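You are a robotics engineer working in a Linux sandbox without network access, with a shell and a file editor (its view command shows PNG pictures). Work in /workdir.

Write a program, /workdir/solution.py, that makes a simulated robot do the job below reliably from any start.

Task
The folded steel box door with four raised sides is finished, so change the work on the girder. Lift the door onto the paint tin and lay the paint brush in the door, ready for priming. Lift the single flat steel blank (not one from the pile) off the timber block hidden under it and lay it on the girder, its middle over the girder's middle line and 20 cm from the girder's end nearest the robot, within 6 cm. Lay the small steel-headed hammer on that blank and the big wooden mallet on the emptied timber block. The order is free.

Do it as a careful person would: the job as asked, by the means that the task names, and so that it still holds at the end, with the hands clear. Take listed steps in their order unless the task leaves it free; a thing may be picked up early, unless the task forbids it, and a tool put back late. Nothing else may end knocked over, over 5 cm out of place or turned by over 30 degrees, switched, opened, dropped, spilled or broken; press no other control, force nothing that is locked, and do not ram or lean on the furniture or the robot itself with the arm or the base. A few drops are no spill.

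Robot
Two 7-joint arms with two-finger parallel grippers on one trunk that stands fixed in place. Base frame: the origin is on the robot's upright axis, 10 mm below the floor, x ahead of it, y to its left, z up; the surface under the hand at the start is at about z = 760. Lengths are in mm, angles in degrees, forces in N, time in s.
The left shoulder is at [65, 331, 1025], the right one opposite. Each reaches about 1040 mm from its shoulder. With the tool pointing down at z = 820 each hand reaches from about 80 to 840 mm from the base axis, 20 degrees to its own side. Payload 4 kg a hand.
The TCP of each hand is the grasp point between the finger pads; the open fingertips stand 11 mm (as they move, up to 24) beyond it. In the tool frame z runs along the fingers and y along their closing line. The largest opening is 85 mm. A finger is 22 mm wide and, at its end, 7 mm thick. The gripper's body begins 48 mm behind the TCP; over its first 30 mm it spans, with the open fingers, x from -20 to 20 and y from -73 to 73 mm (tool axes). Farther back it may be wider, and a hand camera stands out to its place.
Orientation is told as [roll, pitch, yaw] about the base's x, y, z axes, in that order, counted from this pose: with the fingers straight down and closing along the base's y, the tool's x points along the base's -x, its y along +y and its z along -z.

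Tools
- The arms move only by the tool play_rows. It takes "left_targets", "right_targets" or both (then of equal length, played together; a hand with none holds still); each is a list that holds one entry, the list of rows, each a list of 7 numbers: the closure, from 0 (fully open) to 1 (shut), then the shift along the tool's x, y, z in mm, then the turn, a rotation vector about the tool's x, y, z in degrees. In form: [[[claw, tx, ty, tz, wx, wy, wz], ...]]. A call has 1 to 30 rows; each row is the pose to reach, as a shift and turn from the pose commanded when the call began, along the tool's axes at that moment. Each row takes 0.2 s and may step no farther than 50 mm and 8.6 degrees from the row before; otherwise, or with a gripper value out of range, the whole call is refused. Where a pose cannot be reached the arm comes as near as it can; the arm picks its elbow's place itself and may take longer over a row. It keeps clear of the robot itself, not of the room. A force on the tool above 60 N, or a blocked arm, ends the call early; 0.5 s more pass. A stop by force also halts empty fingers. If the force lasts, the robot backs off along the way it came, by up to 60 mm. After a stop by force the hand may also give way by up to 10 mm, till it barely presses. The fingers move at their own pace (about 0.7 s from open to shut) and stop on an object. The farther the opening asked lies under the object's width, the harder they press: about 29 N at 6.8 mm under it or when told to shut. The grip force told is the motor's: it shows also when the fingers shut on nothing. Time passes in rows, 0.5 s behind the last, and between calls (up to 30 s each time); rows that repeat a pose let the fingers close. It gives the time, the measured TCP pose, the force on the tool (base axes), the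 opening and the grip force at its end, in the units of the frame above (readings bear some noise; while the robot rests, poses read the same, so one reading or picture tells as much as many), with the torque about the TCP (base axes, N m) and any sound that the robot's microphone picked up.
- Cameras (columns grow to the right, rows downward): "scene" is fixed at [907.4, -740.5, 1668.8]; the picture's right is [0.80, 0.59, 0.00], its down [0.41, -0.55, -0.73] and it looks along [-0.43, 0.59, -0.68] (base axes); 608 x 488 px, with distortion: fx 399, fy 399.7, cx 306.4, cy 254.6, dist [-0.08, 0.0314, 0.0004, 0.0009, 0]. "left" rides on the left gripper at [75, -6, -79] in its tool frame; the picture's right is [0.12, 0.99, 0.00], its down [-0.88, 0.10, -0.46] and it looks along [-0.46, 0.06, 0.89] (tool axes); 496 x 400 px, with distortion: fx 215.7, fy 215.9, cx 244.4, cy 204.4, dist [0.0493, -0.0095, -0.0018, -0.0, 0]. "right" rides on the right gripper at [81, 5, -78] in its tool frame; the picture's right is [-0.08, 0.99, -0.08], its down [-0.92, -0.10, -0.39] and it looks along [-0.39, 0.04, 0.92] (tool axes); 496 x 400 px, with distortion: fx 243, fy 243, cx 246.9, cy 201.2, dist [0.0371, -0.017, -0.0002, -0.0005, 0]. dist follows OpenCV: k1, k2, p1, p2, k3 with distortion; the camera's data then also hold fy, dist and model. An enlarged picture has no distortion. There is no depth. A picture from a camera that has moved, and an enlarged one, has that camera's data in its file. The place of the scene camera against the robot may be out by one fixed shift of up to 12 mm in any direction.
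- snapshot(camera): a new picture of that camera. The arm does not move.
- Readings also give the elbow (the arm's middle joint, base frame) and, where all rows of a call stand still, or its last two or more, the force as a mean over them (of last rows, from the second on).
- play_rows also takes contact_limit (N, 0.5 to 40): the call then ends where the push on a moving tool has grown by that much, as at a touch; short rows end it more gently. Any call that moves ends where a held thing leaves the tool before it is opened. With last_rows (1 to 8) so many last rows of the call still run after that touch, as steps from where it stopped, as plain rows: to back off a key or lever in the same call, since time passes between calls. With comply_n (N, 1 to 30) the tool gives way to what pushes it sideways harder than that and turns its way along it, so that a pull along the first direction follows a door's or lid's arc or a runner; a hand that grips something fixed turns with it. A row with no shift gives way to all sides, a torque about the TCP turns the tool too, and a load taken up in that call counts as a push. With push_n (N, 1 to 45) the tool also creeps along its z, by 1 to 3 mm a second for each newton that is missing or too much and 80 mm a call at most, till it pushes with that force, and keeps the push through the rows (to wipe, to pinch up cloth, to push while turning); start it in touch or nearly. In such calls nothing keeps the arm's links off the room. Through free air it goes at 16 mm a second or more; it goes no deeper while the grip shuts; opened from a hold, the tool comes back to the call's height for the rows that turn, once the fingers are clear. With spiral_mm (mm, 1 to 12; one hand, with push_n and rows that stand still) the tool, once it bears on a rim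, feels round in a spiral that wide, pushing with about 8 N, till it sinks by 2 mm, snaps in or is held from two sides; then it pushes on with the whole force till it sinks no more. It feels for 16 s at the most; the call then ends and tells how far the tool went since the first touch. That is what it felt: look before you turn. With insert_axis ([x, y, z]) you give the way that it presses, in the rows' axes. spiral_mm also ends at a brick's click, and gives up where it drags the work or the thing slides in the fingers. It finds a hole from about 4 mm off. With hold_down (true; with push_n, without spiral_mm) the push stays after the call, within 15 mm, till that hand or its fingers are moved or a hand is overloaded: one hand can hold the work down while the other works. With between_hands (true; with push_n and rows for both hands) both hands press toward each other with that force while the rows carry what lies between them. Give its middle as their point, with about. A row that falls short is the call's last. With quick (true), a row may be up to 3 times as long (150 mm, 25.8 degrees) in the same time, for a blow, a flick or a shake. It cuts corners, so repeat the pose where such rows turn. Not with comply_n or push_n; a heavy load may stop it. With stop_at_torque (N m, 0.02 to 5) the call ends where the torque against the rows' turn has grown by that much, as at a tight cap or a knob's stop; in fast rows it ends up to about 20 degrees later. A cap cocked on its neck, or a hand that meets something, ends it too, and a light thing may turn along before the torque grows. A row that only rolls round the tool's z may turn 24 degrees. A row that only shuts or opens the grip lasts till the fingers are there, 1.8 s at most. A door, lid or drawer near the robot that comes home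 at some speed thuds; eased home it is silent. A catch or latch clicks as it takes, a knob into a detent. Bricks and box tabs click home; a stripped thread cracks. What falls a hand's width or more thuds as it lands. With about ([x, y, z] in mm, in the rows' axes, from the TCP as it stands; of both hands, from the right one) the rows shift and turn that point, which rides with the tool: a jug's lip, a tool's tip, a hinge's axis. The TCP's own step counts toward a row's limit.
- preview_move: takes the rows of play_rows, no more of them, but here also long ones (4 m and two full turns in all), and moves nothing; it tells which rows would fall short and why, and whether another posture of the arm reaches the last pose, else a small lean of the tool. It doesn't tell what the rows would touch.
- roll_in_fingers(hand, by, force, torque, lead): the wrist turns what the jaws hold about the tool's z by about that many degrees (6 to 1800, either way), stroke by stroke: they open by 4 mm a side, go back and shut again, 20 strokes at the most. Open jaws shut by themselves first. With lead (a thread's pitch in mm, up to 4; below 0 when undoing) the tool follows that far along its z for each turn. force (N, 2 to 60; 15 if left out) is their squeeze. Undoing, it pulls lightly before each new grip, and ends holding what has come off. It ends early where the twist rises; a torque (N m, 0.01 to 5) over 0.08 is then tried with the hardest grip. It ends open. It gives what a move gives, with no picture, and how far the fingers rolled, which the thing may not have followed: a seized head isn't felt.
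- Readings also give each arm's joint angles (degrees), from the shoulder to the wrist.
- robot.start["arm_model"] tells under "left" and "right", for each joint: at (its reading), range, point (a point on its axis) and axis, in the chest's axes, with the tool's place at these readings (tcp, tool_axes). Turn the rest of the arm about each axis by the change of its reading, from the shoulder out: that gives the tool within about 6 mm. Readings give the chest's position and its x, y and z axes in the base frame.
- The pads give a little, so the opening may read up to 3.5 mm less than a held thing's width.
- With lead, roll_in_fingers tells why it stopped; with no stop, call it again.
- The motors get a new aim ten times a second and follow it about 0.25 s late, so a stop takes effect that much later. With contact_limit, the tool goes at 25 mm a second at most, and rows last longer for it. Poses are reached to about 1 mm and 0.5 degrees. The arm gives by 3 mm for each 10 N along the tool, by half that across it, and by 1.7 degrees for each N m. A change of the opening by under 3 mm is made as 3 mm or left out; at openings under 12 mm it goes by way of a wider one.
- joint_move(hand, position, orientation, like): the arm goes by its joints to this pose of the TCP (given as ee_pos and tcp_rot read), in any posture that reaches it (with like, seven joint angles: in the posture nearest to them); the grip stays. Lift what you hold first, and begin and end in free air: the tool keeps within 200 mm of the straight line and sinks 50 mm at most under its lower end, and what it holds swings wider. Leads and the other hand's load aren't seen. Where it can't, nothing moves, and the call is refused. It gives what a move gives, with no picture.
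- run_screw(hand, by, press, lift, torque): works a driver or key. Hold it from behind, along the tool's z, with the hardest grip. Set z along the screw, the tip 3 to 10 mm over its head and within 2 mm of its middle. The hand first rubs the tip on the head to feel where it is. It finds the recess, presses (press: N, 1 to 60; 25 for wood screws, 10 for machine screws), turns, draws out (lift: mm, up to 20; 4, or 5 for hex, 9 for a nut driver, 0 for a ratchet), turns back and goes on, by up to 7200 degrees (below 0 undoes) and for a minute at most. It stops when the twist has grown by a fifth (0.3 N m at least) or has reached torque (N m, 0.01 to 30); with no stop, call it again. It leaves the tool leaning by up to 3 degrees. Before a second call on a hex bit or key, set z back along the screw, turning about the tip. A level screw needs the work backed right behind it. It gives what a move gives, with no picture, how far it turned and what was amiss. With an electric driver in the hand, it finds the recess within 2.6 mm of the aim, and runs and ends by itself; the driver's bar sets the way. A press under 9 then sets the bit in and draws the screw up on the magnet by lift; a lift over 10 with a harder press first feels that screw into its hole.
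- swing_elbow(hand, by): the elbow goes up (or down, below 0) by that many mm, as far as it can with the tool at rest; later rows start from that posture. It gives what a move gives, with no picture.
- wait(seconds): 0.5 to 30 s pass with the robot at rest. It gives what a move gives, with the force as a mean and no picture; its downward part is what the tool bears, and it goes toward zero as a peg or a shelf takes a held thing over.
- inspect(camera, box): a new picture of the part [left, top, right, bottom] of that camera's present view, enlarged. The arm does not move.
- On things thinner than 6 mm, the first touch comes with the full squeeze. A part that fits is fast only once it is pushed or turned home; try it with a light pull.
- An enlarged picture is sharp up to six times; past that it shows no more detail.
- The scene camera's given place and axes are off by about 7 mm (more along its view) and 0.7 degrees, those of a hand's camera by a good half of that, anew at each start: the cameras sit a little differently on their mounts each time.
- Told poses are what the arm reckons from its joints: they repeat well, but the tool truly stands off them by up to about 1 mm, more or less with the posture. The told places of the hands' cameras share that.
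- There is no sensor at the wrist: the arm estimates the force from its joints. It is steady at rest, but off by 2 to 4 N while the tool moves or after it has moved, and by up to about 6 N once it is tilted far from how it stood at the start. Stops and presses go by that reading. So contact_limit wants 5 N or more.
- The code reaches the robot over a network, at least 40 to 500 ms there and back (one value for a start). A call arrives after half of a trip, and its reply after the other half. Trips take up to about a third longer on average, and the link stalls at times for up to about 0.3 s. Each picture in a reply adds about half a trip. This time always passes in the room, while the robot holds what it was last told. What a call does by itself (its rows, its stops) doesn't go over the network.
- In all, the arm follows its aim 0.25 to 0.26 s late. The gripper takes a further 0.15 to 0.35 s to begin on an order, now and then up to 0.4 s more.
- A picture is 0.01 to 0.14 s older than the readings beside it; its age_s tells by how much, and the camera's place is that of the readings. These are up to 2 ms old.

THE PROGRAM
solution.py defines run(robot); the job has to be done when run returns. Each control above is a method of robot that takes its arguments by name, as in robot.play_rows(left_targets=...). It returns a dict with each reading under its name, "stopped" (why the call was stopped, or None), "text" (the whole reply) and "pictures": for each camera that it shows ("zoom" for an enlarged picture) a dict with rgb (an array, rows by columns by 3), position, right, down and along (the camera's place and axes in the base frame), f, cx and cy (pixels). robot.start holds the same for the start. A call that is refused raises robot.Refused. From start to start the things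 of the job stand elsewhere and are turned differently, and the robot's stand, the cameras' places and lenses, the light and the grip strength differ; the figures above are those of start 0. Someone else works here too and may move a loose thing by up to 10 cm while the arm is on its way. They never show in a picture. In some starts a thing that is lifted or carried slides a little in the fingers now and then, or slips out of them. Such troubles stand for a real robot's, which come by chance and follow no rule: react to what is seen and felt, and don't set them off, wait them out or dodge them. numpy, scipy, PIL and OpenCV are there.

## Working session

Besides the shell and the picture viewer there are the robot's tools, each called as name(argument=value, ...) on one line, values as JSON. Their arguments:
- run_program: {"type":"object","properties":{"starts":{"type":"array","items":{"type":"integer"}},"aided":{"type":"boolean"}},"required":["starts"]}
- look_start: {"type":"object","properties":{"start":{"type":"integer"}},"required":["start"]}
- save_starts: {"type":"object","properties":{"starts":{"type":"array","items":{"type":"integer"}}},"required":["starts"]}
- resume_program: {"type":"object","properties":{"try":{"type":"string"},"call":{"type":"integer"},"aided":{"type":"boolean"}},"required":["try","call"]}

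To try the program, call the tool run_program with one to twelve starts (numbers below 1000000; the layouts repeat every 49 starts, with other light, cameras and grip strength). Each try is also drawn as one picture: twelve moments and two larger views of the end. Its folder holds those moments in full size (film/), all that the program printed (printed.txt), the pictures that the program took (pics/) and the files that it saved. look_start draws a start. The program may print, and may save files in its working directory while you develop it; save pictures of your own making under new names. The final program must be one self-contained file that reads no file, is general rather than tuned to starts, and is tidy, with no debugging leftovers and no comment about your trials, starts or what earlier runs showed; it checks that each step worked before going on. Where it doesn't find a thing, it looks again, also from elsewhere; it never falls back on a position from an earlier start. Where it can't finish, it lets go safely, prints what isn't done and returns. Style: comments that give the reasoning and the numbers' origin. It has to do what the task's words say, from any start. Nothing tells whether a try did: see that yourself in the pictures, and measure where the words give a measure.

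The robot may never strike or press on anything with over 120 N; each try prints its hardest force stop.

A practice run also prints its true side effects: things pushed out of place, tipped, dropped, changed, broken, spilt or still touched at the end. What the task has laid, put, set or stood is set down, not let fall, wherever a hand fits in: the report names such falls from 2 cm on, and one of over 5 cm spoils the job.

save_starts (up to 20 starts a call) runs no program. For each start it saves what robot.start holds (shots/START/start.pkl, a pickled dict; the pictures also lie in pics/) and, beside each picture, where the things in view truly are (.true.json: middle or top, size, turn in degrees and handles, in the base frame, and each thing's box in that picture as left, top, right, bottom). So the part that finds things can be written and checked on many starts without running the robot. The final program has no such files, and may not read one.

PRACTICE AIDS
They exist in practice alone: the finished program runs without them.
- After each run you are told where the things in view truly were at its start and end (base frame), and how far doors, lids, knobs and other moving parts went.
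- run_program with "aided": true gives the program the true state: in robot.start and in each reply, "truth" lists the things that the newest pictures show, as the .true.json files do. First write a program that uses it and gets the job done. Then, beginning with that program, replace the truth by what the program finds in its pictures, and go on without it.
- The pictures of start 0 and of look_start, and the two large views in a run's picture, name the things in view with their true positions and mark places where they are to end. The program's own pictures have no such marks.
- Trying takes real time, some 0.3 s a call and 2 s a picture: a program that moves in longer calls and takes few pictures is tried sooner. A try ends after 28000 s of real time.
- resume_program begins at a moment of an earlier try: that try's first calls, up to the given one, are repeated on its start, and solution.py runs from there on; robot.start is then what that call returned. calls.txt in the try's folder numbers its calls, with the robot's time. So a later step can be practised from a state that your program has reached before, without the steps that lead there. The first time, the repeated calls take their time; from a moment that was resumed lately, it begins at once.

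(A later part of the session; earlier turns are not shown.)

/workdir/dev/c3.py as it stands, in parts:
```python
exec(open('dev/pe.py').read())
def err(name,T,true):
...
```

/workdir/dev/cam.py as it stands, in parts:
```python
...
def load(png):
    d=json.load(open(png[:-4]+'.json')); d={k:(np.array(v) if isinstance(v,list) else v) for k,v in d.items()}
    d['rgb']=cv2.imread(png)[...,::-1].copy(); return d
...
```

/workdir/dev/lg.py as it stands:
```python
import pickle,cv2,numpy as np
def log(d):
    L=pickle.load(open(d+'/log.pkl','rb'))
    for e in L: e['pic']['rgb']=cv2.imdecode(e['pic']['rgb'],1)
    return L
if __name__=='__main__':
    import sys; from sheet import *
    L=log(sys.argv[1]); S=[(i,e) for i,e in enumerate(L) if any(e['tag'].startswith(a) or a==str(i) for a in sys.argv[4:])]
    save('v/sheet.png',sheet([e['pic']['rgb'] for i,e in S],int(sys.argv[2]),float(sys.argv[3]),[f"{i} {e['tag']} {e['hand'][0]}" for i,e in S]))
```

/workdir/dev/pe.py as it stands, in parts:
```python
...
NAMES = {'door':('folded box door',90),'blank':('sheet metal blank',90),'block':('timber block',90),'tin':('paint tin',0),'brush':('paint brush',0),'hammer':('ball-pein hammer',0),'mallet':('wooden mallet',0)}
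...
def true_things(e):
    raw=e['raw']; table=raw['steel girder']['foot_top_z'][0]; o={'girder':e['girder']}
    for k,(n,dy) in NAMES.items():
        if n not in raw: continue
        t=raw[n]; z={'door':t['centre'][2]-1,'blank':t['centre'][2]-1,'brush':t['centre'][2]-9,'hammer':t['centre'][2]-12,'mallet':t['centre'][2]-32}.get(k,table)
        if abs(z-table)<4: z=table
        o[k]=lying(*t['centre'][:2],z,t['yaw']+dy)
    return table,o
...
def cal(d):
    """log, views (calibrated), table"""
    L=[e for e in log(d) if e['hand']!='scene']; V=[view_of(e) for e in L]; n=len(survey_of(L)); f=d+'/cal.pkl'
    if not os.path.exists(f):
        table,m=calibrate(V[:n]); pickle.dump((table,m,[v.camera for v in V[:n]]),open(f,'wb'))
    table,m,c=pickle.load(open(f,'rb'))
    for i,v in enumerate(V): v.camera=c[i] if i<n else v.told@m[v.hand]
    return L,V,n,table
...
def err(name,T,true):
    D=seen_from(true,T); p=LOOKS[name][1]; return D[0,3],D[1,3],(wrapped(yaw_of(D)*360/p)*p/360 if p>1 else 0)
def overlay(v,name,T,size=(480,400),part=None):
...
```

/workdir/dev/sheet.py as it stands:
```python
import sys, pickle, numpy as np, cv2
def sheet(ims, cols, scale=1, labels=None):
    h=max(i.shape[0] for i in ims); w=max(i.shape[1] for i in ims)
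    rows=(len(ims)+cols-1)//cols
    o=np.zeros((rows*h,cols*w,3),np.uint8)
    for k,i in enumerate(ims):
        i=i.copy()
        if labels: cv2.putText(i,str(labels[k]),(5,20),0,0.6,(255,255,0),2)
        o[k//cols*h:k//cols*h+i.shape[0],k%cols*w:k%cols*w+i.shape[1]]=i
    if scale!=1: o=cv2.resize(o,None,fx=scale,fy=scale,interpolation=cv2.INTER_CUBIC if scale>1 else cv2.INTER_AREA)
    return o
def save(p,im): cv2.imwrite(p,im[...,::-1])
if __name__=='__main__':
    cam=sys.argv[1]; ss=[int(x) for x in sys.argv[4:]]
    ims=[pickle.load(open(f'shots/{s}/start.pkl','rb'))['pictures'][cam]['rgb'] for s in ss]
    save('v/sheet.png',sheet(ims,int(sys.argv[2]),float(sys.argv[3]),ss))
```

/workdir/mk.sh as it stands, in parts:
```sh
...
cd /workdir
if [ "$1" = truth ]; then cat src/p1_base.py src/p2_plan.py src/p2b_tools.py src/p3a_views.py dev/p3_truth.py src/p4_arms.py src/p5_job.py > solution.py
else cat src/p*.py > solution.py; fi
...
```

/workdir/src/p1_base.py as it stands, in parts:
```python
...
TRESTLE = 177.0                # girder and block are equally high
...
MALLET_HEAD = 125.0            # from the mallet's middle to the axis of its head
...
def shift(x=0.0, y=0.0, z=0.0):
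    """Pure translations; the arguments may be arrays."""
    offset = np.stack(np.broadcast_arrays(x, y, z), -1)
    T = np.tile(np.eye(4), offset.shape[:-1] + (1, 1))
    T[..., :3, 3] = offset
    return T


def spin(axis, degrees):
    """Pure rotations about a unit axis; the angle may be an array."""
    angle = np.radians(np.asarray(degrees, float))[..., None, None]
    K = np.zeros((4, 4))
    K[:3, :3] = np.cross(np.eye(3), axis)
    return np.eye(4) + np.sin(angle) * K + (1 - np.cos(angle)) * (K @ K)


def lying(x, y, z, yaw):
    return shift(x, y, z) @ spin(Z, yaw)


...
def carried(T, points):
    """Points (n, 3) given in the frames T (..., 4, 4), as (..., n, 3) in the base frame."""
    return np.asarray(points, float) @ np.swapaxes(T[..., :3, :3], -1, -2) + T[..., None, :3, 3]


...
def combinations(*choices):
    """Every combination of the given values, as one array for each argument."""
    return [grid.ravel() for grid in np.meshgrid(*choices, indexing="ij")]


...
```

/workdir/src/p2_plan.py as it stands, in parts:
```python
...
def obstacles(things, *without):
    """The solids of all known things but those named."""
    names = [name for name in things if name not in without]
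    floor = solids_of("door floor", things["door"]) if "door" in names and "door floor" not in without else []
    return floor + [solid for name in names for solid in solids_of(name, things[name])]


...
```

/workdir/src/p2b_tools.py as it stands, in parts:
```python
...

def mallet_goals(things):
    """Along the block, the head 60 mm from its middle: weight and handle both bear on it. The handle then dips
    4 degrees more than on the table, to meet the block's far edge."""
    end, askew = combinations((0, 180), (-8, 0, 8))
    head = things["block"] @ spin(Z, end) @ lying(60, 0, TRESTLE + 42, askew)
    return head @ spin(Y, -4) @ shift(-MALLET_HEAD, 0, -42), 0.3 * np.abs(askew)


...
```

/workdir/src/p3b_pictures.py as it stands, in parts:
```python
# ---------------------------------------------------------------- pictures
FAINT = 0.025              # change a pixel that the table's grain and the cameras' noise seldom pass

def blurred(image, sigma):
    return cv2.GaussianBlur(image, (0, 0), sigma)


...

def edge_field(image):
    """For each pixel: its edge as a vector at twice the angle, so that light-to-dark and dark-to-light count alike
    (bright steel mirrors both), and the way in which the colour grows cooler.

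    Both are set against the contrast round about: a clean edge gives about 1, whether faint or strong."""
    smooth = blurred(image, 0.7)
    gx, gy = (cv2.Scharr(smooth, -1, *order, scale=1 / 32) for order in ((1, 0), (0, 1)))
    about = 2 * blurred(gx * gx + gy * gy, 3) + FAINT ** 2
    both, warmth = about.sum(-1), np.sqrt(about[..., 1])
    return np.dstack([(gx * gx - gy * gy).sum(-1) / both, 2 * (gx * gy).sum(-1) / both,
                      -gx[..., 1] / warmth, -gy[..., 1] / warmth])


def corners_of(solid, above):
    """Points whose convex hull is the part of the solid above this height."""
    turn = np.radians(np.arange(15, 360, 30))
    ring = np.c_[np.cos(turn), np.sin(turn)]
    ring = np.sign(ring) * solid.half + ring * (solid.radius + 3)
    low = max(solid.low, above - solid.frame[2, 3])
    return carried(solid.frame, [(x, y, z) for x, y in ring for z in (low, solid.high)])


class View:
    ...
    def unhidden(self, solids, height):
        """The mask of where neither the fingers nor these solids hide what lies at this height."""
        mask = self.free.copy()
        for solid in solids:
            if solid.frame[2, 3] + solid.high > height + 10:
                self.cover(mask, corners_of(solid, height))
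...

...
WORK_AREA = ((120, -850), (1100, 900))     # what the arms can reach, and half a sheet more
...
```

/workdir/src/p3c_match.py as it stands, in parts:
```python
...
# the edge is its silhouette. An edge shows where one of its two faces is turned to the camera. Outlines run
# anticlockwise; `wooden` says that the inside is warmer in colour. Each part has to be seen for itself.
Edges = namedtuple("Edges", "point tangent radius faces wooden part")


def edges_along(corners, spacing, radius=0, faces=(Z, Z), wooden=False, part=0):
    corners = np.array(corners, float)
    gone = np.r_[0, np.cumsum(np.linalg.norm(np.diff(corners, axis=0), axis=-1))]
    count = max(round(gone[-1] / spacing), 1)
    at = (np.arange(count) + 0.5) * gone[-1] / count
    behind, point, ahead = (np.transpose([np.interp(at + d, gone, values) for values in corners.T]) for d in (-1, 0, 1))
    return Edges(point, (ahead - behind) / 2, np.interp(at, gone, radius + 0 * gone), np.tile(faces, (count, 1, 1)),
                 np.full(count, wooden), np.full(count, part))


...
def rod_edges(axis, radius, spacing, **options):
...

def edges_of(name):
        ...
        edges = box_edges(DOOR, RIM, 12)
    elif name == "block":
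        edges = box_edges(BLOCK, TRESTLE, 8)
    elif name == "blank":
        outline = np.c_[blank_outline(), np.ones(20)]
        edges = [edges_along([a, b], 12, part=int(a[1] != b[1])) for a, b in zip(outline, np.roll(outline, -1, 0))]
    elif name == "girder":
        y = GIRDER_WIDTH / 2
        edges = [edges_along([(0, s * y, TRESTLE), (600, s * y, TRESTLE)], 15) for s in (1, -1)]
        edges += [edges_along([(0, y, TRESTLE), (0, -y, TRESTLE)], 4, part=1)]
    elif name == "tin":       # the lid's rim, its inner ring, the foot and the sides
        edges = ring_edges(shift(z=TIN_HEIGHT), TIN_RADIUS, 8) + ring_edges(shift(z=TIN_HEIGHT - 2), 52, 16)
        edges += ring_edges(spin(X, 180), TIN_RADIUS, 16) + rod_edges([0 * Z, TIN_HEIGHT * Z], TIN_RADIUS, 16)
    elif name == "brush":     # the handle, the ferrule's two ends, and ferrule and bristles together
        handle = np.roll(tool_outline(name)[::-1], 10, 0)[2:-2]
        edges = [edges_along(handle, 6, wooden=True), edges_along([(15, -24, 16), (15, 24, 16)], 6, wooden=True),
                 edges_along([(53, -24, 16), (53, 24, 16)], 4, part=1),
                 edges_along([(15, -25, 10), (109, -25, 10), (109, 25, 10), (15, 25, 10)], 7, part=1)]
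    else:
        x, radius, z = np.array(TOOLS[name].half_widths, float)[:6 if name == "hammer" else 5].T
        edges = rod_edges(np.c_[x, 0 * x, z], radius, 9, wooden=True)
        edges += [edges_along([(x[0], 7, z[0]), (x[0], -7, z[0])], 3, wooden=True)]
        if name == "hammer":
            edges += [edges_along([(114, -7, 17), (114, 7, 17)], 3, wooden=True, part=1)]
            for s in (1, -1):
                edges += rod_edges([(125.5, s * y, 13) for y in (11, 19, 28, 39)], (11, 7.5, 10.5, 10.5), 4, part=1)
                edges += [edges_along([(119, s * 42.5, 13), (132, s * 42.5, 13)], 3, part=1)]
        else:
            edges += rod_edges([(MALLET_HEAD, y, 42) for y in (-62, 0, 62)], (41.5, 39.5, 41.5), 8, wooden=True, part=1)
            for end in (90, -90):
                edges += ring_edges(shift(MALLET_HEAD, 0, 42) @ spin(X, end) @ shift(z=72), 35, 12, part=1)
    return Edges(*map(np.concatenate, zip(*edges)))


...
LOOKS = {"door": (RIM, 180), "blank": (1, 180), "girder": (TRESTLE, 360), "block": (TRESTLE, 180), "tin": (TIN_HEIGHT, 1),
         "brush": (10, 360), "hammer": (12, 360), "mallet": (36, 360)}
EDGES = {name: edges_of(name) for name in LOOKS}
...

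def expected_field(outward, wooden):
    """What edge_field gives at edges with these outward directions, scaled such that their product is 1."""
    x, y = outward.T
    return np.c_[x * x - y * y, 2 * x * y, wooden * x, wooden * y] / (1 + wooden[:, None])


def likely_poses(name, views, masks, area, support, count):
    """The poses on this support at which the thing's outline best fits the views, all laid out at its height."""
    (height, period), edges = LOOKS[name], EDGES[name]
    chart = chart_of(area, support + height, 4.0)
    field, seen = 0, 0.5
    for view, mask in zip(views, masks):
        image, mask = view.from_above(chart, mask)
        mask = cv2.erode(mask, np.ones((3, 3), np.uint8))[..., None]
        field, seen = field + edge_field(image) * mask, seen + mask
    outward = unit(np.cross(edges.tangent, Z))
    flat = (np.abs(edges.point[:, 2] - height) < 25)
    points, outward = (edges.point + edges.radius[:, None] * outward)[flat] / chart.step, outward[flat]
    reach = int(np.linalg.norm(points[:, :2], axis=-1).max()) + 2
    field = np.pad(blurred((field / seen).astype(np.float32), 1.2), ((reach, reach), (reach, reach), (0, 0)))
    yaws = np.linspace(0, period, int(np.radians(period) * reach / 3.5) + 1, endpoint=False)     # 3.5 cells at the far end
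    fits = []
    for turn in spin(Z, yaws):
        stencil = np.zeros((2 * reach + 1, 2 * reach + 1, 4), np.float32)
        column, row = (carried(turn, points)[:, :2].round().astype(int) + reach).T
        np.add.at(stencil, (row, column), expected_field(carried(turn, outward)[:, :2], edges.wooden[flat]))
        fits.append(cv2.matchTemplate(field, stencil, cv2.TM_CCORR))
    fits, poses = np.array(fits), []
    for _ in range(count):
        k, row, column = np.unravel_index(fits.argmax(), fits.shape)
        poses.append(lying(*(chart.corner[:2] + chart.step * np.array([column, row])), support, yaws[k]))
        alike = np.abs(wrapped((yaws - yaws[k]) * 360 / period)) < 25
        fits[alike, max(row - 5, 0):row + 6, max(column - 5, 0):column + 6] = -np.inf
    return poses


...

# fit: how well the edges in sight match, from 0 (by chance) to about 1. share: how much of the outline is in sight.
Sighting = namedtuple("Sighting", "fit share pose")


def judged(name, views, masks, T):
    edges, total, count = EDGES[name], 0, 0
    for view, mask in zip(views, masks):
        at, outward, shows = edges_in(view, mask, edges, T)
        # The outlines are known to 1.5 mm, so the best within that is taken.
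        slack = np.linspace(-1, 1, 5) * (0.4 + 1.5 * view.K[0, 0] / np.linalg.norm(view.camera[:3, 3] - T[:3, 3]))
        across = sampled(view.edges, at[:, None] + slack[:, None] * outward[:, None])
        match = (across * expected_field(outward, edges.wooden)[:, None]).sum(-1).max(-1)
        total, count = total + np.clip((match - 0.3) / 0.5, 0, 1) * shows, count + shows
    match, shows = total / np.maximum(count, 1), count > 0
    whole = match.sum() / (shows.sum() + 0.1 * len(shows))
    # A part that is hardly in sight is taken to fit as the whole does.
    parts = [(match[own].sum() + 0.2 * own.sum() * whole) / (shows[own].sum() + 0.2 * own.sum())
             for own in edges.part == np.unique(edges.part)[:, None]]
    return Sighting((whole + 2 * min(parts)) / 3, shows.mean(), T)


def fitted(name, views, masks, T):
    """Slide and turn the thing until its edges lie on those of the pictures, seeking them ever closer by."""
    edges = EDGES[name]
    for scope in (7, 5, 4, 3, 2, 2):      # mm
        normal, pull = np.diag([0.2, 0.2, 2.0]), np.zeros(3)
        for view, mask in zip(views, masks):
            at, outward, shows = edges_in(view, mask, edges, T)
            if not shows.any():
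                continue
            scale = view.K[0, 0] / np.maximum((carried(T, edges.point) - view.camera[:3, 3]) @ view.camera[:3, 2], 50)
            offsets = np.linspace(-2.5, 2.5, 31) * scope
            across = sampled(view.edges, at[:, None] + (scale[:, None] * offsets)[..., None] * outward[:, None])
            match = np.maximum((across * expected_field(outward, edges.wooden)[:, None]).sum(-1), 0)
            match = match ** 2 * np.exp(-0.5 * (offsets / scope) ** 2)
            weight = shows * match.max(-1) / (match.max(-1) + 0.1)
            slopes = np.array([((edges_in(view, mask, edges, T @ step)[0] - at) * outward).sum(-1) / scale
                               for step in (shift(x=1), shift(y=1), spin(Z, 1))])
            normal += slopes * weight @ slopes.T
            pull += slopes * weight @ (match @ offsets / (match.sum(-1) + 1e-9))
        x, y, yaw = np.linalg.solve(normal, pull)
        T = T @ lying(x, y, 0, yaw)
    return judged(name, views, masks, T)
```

```bash
cd /workdir && python - <<'EOF'
import sys; sys.path.insert(0,'dev'); from ed import *
cut('src/p3b_pictures.py','def edge_field','def corners_of','''def edge_field(image):
    """Three vectors for each pixel: its edge at twice the angle, so that light-to-dark and dark-to-light count alike
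    (bright steel mirrors both); the way in which the colour grows cooler; and the way in which it grows lighter.

    All are set against the contrast round about, so that any clean edge gives about 1."""
    smooth = blurred(image, 0.7)
    gx, gy = (cv2.Scharr(smooth, -1, *order, scale=1 / 32) for order in ((1, 0), (0, 1)))
    about = 2 * blurred(gx * gx + gy * gy, 3) + FAINT ** 2
    doubled = np.dstack([(gx * gx - gy * gy).sum(-1), 2 * (gx * gy).sum(-1)]) / about.sum(-1, keepdims=True)
    lighter, warmer = (np.dstack([gx[..., i], gy[..., i]]) / np.sqrt(about[..., i, None]) for i in (0, 1))
    return np.dstack([doubled, -warmer, lighter])


''')
s=open('src/p3c_match.py').read()
s=s.replace("wooden=True","shade=WOOD").replace("wooden=False","shade=ANY").replace("np.full(count, wooden)","np.tile(shade, (count, 1))").replace("faces wooden part","faces shade part").replace("edges.wooden","edges.shade")
s=s.replace("`wooden` says that the inside is warmer in colour.","`shade` weighs edge_field's three vectors.")
s=s.replace('''shade part")
''','''shade part")
ANY, WOOD, DARK = (1, 0, 0), (0.35, 0.65, 0), (0.25, 0, 0.75)
''')
s=s.replace("def expected_field(outward, wooden)","def expected_field(outward, shade)").replace("np.c_[x * x - y * y, 2 * x * y, wooden * x, wooden * y] / (1 + wooden[:, None])","np.c_[x * x - y * y, 2 * x * y, x, y, x, y] * np.repeat(shade, 2, -1)")
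s=s.replace("field + edge_field(image) * mask","field + edge_field(image)[..., :4] * mask").replace("edges.shade[flat]))","edges.shade[flat])[:, :4])")
open('src/p3c_match.py','w').write(s)
sub('src/p3c_match.py',
("""                 edges_along([(53, -24, 16), (53, 24, 16)], 4, part=1),
                 edges_along([(15, -25, 10), (109, -25, 10), (109, 25, 10), (15, 25, 10)], 7, part=1)]
""","""                 edges_along([(53, -25, 12), (109, -25, 10), (109, 25, 10), (53, 25, 12), (53, -25, 12)], 6, shade=DARK, part=1)]
        edges += [edges_along([(15, y, 10), (53, y, 10)], 6, part=1) for y in (25, -25)]
"""),
("the handle, the ferrule's two ends, and ferrule and bristles together","the handle, its end at the ferrule, the bristles and the ferrule's sides"),
("10.5), 4, part=1)","10.5), 4, shade=DARK, part=1)"),
("[(119, s * 42.5, 13), (132, s * 42.5, 13)], 3, part=1)","[(125.5 + s * x, s * 42.5, 13) for x in (6, -6)], 3, shade=DARK, part=1)"))
EOF
cat > dev/c5.py <<'EOF'
"""cases (views, masks, true pose, false candidates) -> cache; then evaluate variants"""
exec(open('dev/pe.py').read())
def cases(d):
    L,V,n,table=cal(d); out=[]
    groups=[(name,list(range(n)),'survey') for name in ('door','blank','tin','brush','mallet','hammer')]
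    i=n
    while i<len(L):
        k,name=L[i]['tag'].split()[:2]; m=2 if (k=='find' or name in('door','blank')) and k in('find','confirm') and i+1<len(L) and L[i+1]['tag']==L[i]['tag'] else 1
        if k in('find','confirm'): groups.append((name,list(range(i,i+m)),k+('2' if k=='confirm' and L[i-1]['tag']==L[i]['tag'] else '')))
        i+=m
    f=d+'/cand.pkl'; C=pickle.load(open(f,'rb')) if os.path.exists(f) else {}
    for name,I,kind in groups:
        tt,th=true_things(L[I[-1]]); th={k:shift(z=table-tt)@T for k,T in th.items()}; T=th[name]
        if name in NAMES and L[I[-1]]['raw'][NAMES[name][0]]['tilt']>12: continue
        if name=='mallet' and T[2,3]>table+100: T[2,3]=table+177
        vs=[V[i] for i in I]; masks=[v.unhidden(obstacles(th,name),T[2,3]+LOOKS[name][0]) for v in vs]
        area=WORK_AREA if kind=='survey' else (T[:2,3]-330,T[:2,3]+330)
        if (name,I[0]) not in C: C[name,I[0]]=[fitted(name,vs,masks,P).pose for P in [T]+likely_poses(name,vs,masks,area,T[2,3],8)]
        out.append((d[5:],name,kind,I,vs,masks,T,C[name,I[0]]))
    pickle.dump(C,open(f,'wb')); return out,V
def report(A,detail=False):
    R={}
    for d,name,kind,I,vs,masks,T,P in A:
        S=[judged(name,vs,masks,p) for p in P]; E=[err(name,p,T) for p in P]; ok=[np.hypot(*e[:2])<14 and abs(e[2])<10 for e in E]
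        R.setdefault((name,kind),[]).append((S[0].fit,max([s.fit for s,k in zip(S,ok) if not k]+[0]),any(ok[1:]),np.hypot(*E[0][:2]),S[0].share,d,I[0]))
    for k in sorted(R):
        r=R[k]; a=np.array([x[:5] for x in r]); w=min(r,key=lambda x:x[0]-x[1])
        print('%-7s%-9s n%2d true %.2f..%.2f false %.2f..%.2f  margin %.2f (%s %d) missed %d err %.1f share %.2f'%(*k,len(r),a[:,0].min(),np.median(a[:,0]),np.median(a[:,1]),a[:,1].max(),w[0]-w[1],w[5],w[6],(a[:,2]==0).sum(),a[:,3].max(),a[:,4].min()))
if __name__=='__main__':
    A=[];VV=[]
    for d in sorted(glob.glob('runs/00[89]_*')): a,V=cases(d); A+=a; VV+=V
    for FAINT in map(float,sys.argv[1:]):
        for v in VV: v.edges=edge_field(v.image)
        print(FAINT); report(A)
EOF
sed -i 's/^FAINT = 0.025/FAINT = 0.05 /' src/p3b_pictures.py
export OMP_NUM_THREADS=1; time python dev/c5.py 0.04 0.07
```

```text
0.04
blank  confirm   n 7 true 0.52..0.72 false 0.50..0.64  margin -0.12 (008_start37 25) missed 0 err 4.4 share 0.56
blank  find      n 7 true 0.79..0.89 false 0.49..0.53  margin 0.35 (009_start29 34) missed 0 err 2.0 share 0.89
blank  survey    n10 true 0.71..0.78 false 0.47..0.57  margin 0.14 (008_start24 0) missed 0 err 2.0 share 0.77
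block  find      n 7 true 0.77..0.89 false 0.27..0.38  margin 0.51 (008_start1 23) missed 0 err 2.4 share 0.75
brush  confirm   n10 true 0.81..0.87 false 0.38..0.50  margin 0.35 (009_start42 28) missed 0 err 1.5 share 0.97
brush  confirm2  n 4 true 0.74..0.86 false 0.38..0.41  margin 0.34 (009_start42 29) missed 0 err 4.0 share 0.73
brush  find      n 7 true 0.75..0.90 false 0.35..0.53  margin 0.22 (008_start43 29) missed 0 err 1.8 share 0.79
brush  survey    n10 true 0.80..0.82 false 0.29..0.33  margin 0.48 (008_start37 0) missed 0 err 2.1 share 1.00
door   confirm   n 7 true 0.75..0.81 false 0.56..0.87  margin -0.11 (008_start43 15) missed 0 err 2.0 share 0.33
door   confirm2  n 3 true 0.80..0.81 false 0.76..0.82  margin 0.03 (009_start42 14) missed 0 err 3.8 share 0.34
door   find      n 8 true 0.69..0.77 false 0.41..0.47  margin 0.24 (008_start37 21) missed 0 err 2.5 share 0.57
door   survey    n10 true 0.75..0.81 false 0.48..0.50  margin 0.25 (008_start37 0) missed 0 err 1.8 share 0.91
girder find      n 8 true 0.00..0.66 false 0.37..0.58  margin -0.34 (009_start37 16) missed 3 err 7.6 share 0.40
hammer confirm   n 9 true 0.52..0.71 false 0.74..0.84  margin -0.16 (009_start29 38) missed 0 err 2.8 share 0.73
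hammer confirm2  n 3 true 0.61..0.64 false 0.61..0.67  margin -0.04 (009_start42 34) missed 0 err 3.4 share 0.68
hammer find      n 6 true 0.46..0.73 false 0.40..0.47  margin 0.02 (008_start37 16) missed 0 err 2.7 share 1.00
hammer survey    n10 true 0.53..0.64 false 0.49..0.55  margin 0.03 (008_start1 0) missed 0 err 1.9 share 1.00
mallet confirm   n 4 true 0.62..0.65 false 0.49..0.70  margin -0.03 (008_start1 31) missed 0 err 2.1 share 0.62
mallet confirm2  n 4 true 0.38..0.44 false 0.44..0.62  margin -0.17 (009_start42 39) missed 0 err 4.1 share 0.32
mallet find      n 2 true 0.22..0.35 false 0.22..0.23  margin -0.01 (009_start29 46) missed 2 err 5.6 share 0.86
mallet survey    n10 true 0.66..0.75 false 0.33..0.41  margin 0.34 (009_start29 0) missed 0 err 1.6 share 0.74
tin    survey    n10 true 0.45..0.56 false 0.31..0.35  margin 0.11 (008_start1 0) missed 0 err 2.9 share 0.88
0.07
blank  confirm   n 7 true 0.44..0.59 false 0.45..0.49  margin -0.04 (008_start37 25) missed 0 err 4.4 share 0.56
blank  find      n 7 true 0.67..0.80 false 0.44..0.48  margin 0.29 (008_start1 21) missed 0 err 2.0 share 0.89
blank  survey    n10 true 0.56..0.66 false 0.40..0.48  margin 0.15 (008_start24 0) missed 0 err 2.0 share 0.77
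block  find      n 7 true 0.47..0.65 false 0.23..0.34  margin 0.31 (008_start26 26) missed 0 err 2.4 share 0.75
brush  confirm   n10 true 0.74..0.81 false 0.34..0.43  margin 0.33 (009_start42 28) missed 0 err 1.5 share 0.97
brush  confirm2  n 4 true 0.66..0.80 false 0.35..0.40  margin 0.26 (009_start42 29) missed 0 err 4.0 share 0.73
brush  find      n 7 true 0.69..0.86 false 0.29..0.49  margin 0.26 (008_start43 29) missed 0 err 1.8 share 0.79
brush  survey    n10 true 0.72..0.78 false 0.23..0.26  margin 0.50 (008_start37 0) missed 0 err 2.1 share 1.00
door   confirm   n 7 true 0.71..0.78 false 0.51..0.84  margin -0.10 (008_start43 15) missed 0 err 2.0 share 0.33
door   confirm2  n 3 true 0.79..0.80 false 0.70..0.73  margin 0.06 (009_start24 14) missed 0 err 3.8 share 0.34
door   find      n 8 true 0.62..0.73 false 0.37..0.44  margin 0.25 (008_start37 21) missed 0 err 2.5 share 0.57
door   survey    n10 true 0.66..0.74 false 0.43..0.45  margin 0.21 (008_start37 0) missed 0 err 1.8 share 0.91
girder find      n 8 true 0.00..0.53 false 0.33..0.57  margin -0.32 (009_start37 16) missed 3 err 7.6 share 0.40
hammer confirm   n 9 true 0.49..0.64 false 0.70..0.83  margin -0.17 (008_start37 34) missed 0 err 2.8 share 0.73
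hammer confirm2  n 3 true 0.58..0.60 false 0.58..0.65  margin -0.05 (009_start42 34) missed 0 err 3.4 share 0.68
hammer find      n 6 true 0.42..0.71 false 0.38..0.43  margin -0.00 (008_start37 16) missed 0 err 2.7 share 1.00
hammer survey    n10 true 0.49..0.59 false 0.44..0.53  margin 0.04 (008_start1 0) missed 0 err 1.9 share 1.00
mallet confirm   n 4 true 0.50..0.55 false 0.45..0.64  margin -0.14 (008_start1 31) missed 0 err 2.1 share 0.62
mallet confirm2  n 4 true 0.27..0.33 false 0.33..0.48  margin -0.13 (009_start42 39) missed 0 err 4.1 share 0.32
mallet find      n 2 true 0.13..0.28 false 0.18..0.19  margin -0.06 (009_start29 46) missed 2 err 5.6 share 0.86
mallet survey    n10 true 0.47..0.60 false 0.27..0.36  margin 0.24 (008_start26 0) missed 0 err 1.6 share 0.74
tin    survey    n10 true 0.33..0.48 false 0.24..0.26  margin 0.08 (008_start1 0) missed 0 err 2.9 share 0.88
real	3m49.394s
user	3m46.727s
sys	0m3.446s
```

```bash
cd /workdir && cat > dev/c6.py <<'EOF'
__name__='x'; exec(open('dev/c5.py').read())
ims=[]
want=sys.argv[1].split(',')
for d in sys.argv[2:]:
    for _,name,kind,I,vs,masks,T,P in cases(d)[0]:
        if name+':'+kind in want:
            ims+=[overlay(v,name,T) for v in vs]
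save('v/sheet.png',sheet(ims,4,1))
EOF
export OMP_NUM_THREADS=1; python dev/c6.py girder:find,mallet:find runs/009_*
```

```text
(no output)
```

View /workdir/v/sheet.png

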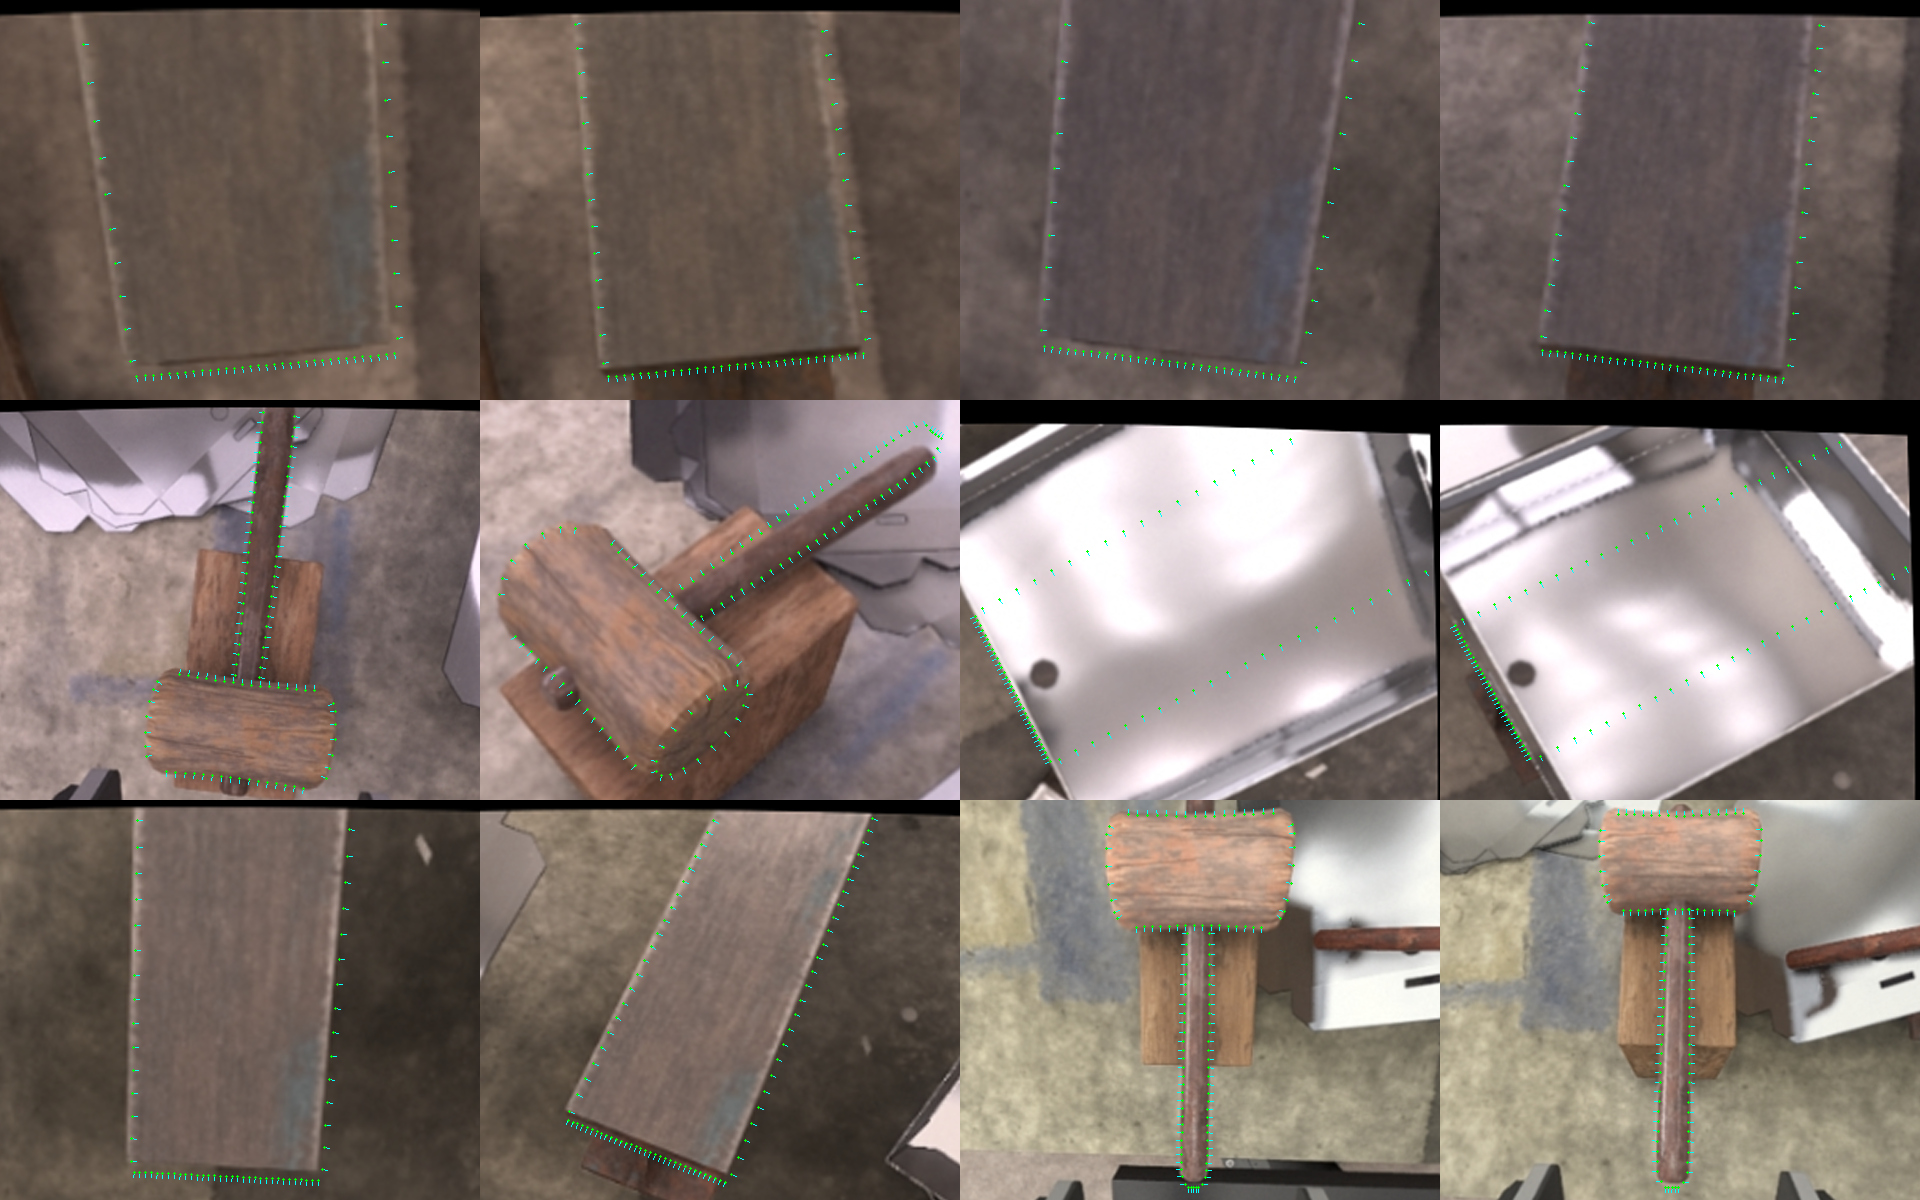

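```bash
cd /workdir && python - <<'EOF'
import sys; sys.path.insert(0,'dev'); from ed import *
sub('src/p3b_pictures.py',("FAINT = 0.05 ","FAINT = 0.035"))
cut('src/p3c_match.py','    match, shows = total / np.maximum','def fitted','''    # Hidden edges count as matching by chance, with less weight than those in sight.
    match, weight = np.where(count, total / np.maximum(count, 1), CHANCE), np.where(count, 1, 0.4)
    parts = np.bincount(edges.part, match * weight) / np.bincount(edges.part, weight)
    return Sighting((parts.mean() + parts.min()) / 2, np.mean(count > 0), T)


''')
sub('src/p3c_match.py',
("""# fit: how well the edges in sight match, from 0 (by chance) to about 1. share: how much of the outline is in sight.
Sighting = namedtuple("Sighting", "fit share pose")
""","""# fit: how well the edges match, up to 1. share: how much of the outline is in sight.
Sighting = namedtuple("Sighting", "fit share pose")
CHANCE = 0.25              # the fit of an outline laid anywhere on the table
"""),
("""        edges += [edges_along([(0, y, TRESTLE), (0, -y, TRESTLE)], 4, part=1)]
""","""        edges += [edges_along([(0, y, TRESTLE), (0, -y, TRESTLE)], 4, part=1),
                  edges_along([(0, y, 0), (0, -y, 0)], 8, faces=(-X, -X), part=1)]
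"""),("(600, s * y, TRESTLE)], 15","(400, s * y, TRESTLE)], 12"),
("""        edges += [edges_along([(x[0], 7, z[0]), (x[0], -7, z[0])], 3, shade=WOOD)]
        if name == "hammer":
            edges += [edges_along([(114, -7, 17), (114, 7, 17)], 3, shade=WOOD, part=1)]
""","""        if name == "hammer":  # its head is faint on a dark table, so the thin neck and the tail count as a third part
            edges += [edges_along([(x[0], 9, z[0]), (x[0], -9, z[0])], 2, shade=WOOD, part=2)]
            edges += rod_edges([(85, 0, 12), (110, 0, 13)], (9, 8.5), 4, shade=WOOD, part=2)
"""),
("""    return Edges(*map(np.concatenate, zip(*edges)))
""","""    edges = Edges(*map(np.concatenate, zip(*edges)))
    if name == "laid mallet":       # wood on wood, with the handle dipping
        edges = edges._replace(point=carried(MALLET_DIP, edges.point), shade=0 * edges.shade + ANY)
    return edges
"""),
("TOOLS[name].half_widths, float)[:6","TOOLS[name.split()[-1]].half_widths, float)[:6"),
('"mallet": (36, 360)}','"mallet": (36, 360), "laid mallet": (30, 360)}'))
sub('src/p2b_tools.py',('''def mallet_goals(things):
    """Along the block, the head 60 mm from its middle: weight and handle both bear on it. The handle then dips
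    4 degrees more than on the table, to meet the block's far edge."""
    end, askew = combinations((0, 180), (-8, 0, 8))
    head = things["block"] @ spin(Z, end) @ lying(60, 0, TRESTLE + 42, askew)
    return head @ spin(Y, -4) @ shift(-MALLET_HEAD, 0, -42), 0.3 * np.abs(askew)
''','''# On the block the mallet's handle dips 4 degrees more than on the table, to meet the block's far edge.
MALLET_DIP = shift(MALLET_HEAD, 0, 42) @ spin(Y, -4) @ shift(-MALLET_HEAD, 0, -42)


def mallet_goals(things):
    """Along the block, the head 60 mm from its middle: weight and handle both bear on it."""
    end, askew = combinations((0, 180), (-8, 0, 8))
    under_head = things["block"] @ spin(Z, end) @ lying(60, 0, TRESTLE, askew)
    return under_head @ shift(-MALLET_HEAD) @ MALLET_DIP, 0.3 * np.abs(askew)
'''))
sub('dev/c5.py',("        if name=='mallet' and T[2,3]>table+100: T[2,3]=table+177\n        vs=[V[i] for i in I]; masks=[v.unhidden(obstacles(th,name),T[2,3]+LOOKS[name][0]) for v in vs]\n",
"""        if name=='girder' and th['door'][2,3]>table+170: continue
        ob=obstacles(th,name)
        if name=='mallet' and T[2,3]>table+100: T[2,3]=table+177; name='laid mallet'
        vs=[V[i] for i in I]; masks=[v.unhidden(ob,T[2,3]+LOOKS[name][0]) for v in vs]
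"""),("%-7s","%-12s"))
sub('dev/pe.py',("o={'girder':e['girder']}","g=raw['steel girder']; o={'girder':lying(*g['centre'][:2],table,0)}; a=o['girder'][:2,3]-e['girder'][:2,3]; o['girder']=o['girder']@spin(Z,np.degrees(np.arctan2(a[1],a[0])))@shift(-800)"))
EOF
rm runs/*/cand.pkl; export OMP_NUM_THREADS=1; time python dev/c5.py 0.035
```

```text
0.035
blank       confirm   n 7 true 0.50..0.71 false 0.50..0.58  margin -0.08 (008_start37 25) missed 0 err 4.3 share 0.56
blank       find      n 7 true 0.83..0.91 false 0.52..0.55  margin 0.35 (008_start43 24) missed 0 err 2.0 share 0.89
blank       survey    n10 true 0.72..0.84 false 0.50..0.59  margin 0.12 (008_start24 0) missed 0 err 2.0 share 0.77
block       find      n 7 true 0.78..0.87 false 0.26..0.36  margin 0.52 (008_start37 29) missed 0 err 2.3 share 0.75
brush       confirm   n10 true 0.85..0.91 false 0.39..0.52  margin 0.38 (008_start43 28) missed 0 err 1.5 share 0.97
brush       confirm2  n 4 true 0.75..0.80 false 0.36..0.41  margin 0.35 (009_start29 13) missed 0 err 3.8 share 0.73
brush       find      n 7 true 0.76..0.93 false 0.39..0.51  margin 0.37 (008_start43 29) missed 0 err 1.8 share 0.82
brush       survey    n10 true 0.84..0.86 false 0.32..0.36  margin 0.48 (008_start37 0) missed 0 err 2.1 share 1.00
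door        confirm   n 7 true 0.40..0.73 false 0.50..0.69  margin -0.30 (008_start43 15) missed 0 err 2.0 share 0.33
door        confirm2  n 3 true 0.58..0.59 false 0.56..0.68  margin 0.00 (009_start42 14) missed 0 err 3.8 share 0.34
door        find      n 8 true 0.64..0.74 false 0.42..0.48  margin 0.21 (008_start43 18) missed 0 err 2.4 share 0.57
door        survey    n10 true 0.78..0.83 false 0.51..0.53  margin 0.25 (008_start37 0) missed 0 err 1.8 share 0.91
girder      find      n 7 true 0.43..0.56 false 0.37..0.54  margin -0.02 (009_start24 20) missed 2 err 4.6 share 0.71
hammer      confirm   n 9 true 0.56..0.72 false 0.54..0.56  margin 0.01 (008_start37 15) missed 0 err 3.6 share 0.72
hammer      confirm2  n 3 true 0.60..0.64 false 0.40..0.55  margin 0.06 (009_start29 18) missed 0 err 9.9 share 0.65
hammer      find      n 6 true 0.53..0.78 false 0.39..0.51  margin 0.02 (008_start37 16) missed 0 err 4.0 share 1.00
hammer      survey    n10 true 0.56..0.68 false 0.45..0.57  margin 0.10 (008_start37 0) missed 0 err 2.7 share 1.00
laid mallet confirm2  n 2 true 0.40..0.45 false 0.30..0.33  margin 0.07 (008_start43 35) missed 0 err 1.6 share 0.66
laid mallet find      n 2 true 0.60..0.61 false 0.31..0.31  margin 0.29 (009_start29 46) missed 0 err 2.4 share 0.86
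mallet      confirm   n 4 true 0.64..0.67 false 0.39..0.44  margin 0.25 (009_start42 38) missed 0 err 1.6 share 0.64
mallet      confirm2  n 2 true 0.45..0.46 false 0.42..0.47  margin 0.01 (009_start42 39) missed 0 err 4.1 share 0.34
mallet      survey    n10 true 0.70..0.76 false 0.38..0.47  margin 0.29 (008_start42 0) missed 0 err 1.5 share 0.77
tin         survey    n10 true 0.48..0.58 false 0.32..0.39  margin 0.12 (009_start24 0) missed 0 err 2.9 share 0.88
real	3m10.886s
user	3m8.843s
sys	0m3.281s
```

```bash
cd /workdir && sed -i 's/^    return Sighting((parts.mean() + parts.min())/    judged.parts = parts\n&/' src/p3c_match.py && cat > dev/c7.py <<'EOF'
__name__='x'; exec(open('dev/c5.py').read())
np.set_printoptions(precision=2)
ims=[]
want=sys.argv[1].split(',')
for d in sys.argv[2:]:
    for dd,name,kind,I,vs,masks,T,P in cases(d)[0]:
        if name in want or name+':'+kind in want:
            S=[(judged(name,vs,masks,p),judged.parts,np.array(err(name,p,T))) for p in P]
            F=max([s for s in S if np.hypot(*s[2][:2])>14 or abs(s[2][2])>10],key=lambda s:s[0].fit)
            print(dd,name,kind,I[0],'%.2f'%S[0][0].fit,S[0][1],S[0][2].round(),'| %.2f'%F[0].fit,F[1],F[2].round())
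            if S[0][0].fit-F[0].fit<0.08: ims+=[overlay(vs[0],name,S[0][0].pose),overlay(vs[0],name,F[0].pose)]
if ims: save('v/sheet.png',sheet(ims[:8],4,1))
EOF
export OMP_NUM_THREADS=1; python dev/c7.py hammer runs/008_start{1,37} runs/009_*
```

```text
008_start1 hammer survey 0 0.59 [1.   0.4  0.97] [-2.  0. -0.] | 0.43 [0.94 0.26 0.63] [-16.   0.  -1.]
008_start1 hammer confirm 28 0.69 [1.   0.53 0.98] [ 0. -0. -0.] | 0.40 [0.96 0.26 0.38] [14. -0. -0.]
008_start1 hammer find 29 0.86 [0.99 0.81 0.95] [-1. -1. -0.] | 0.30 [0.85 0.   0.94] [  2.  -1. 180.]
008_start37 hammer survey 0 0.56 [1.   0.36 0.93] [-3.  0. -0.] | 0.46 [0.94 0.29 0.66] [-17.   1.  -0.]
008_start37 hammer confirm 15 0.56 [1.   0.34 1.  ] [-3.  1. -0.] | 0.54 [0.96 0.42 0.61] [-13.   1. 180.]
008_start37 hammer find 16 0.53 [1.   0.3  0.98] [-4. -0.  0.] | 0.51 [0.94 0.39 0.57] [-16.  -0.   0.]
008_start37 hammer confirm 34 0.62 [0.99 0.44 0.96] [-4.  0.  0.] | 0.55 [0.94 0.45 0.57] [-15.   0.  -0.]
009_start24 hammer survey 0 0.68 [0.99 0.52 0.97] [-0. -0. -0.] | 0.40 [0.94 0.38 0.27] [16. -0. -0.]
009_start29 hammer survey 0 0.87 [1.   0.81 1.  ] [-1. -1. -0.] | 0.48 [0.93 0.34 0.57] [-15.  -1.   0.]
009_start29 hammer confirm 17 0.84 [0.84 0.88 0.83] [-0.  0.  0.] | 0.56 [0.81 0.44 0.83] [-15.  -0.   0.]
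009_start29 hammer confirm2 18 0.60 [0.81 0.5  0.82] [-8.  1.  0.] | 0.55 [0.79 0.42 0.83] [-15.   1.  -0.]
009_start29 hammer find 20 0.74 [1.   0.62 0.97] [-1. -1. -0.] | 0.34 [0.97 0.02 0.95] [-21.  -1. 180.]
009_start29 hammer confirm 38 0.66 [0.97 0.54 0.83] [-1.  2. -0.] | 0.49 [0.95 0.37 0.53] [15.  1. -0.]
009_start29 hammer confirm2 39 0.64 [0.81 0.56 0.83] [-7.  2. -0.] | 0.36 [0.8  0.22 0.48] [17.  2. -0.]
009_start29 hammer find 41 0.89 [1.   0.84 0.97] [-1. -0. -0.] | 0.40 [0.94 0.23 0.57] [-14.  -0.  -0.]
009_start37 hammer survey 0 0.56 [0.99 0.38 0.85] [-1.  0. -0.] | 0.44 [0.94 0.24 0.73] [-18.   0.  -0.]
009_start42 hammer survey 0 0.80 [1.   0.71 1.  ] [-0.  1. -1.] | 0.45 [0.96 0.35 0.36] [14.  1. -1.]
009_start42 hammer confirm 33 0.81 [0.9  0.78 0.83] [-0.  1. -0.] | 0.43 [0.9  0.25 0.7 ] [-17.   1. 180.]
009_start42 hammer confirm2 34 0.74 [0.83 0.7  0.83] [-10.   1.  -0.] | 0.40 [0.74 0.25 0.66] [-12.   1. 180.]
```

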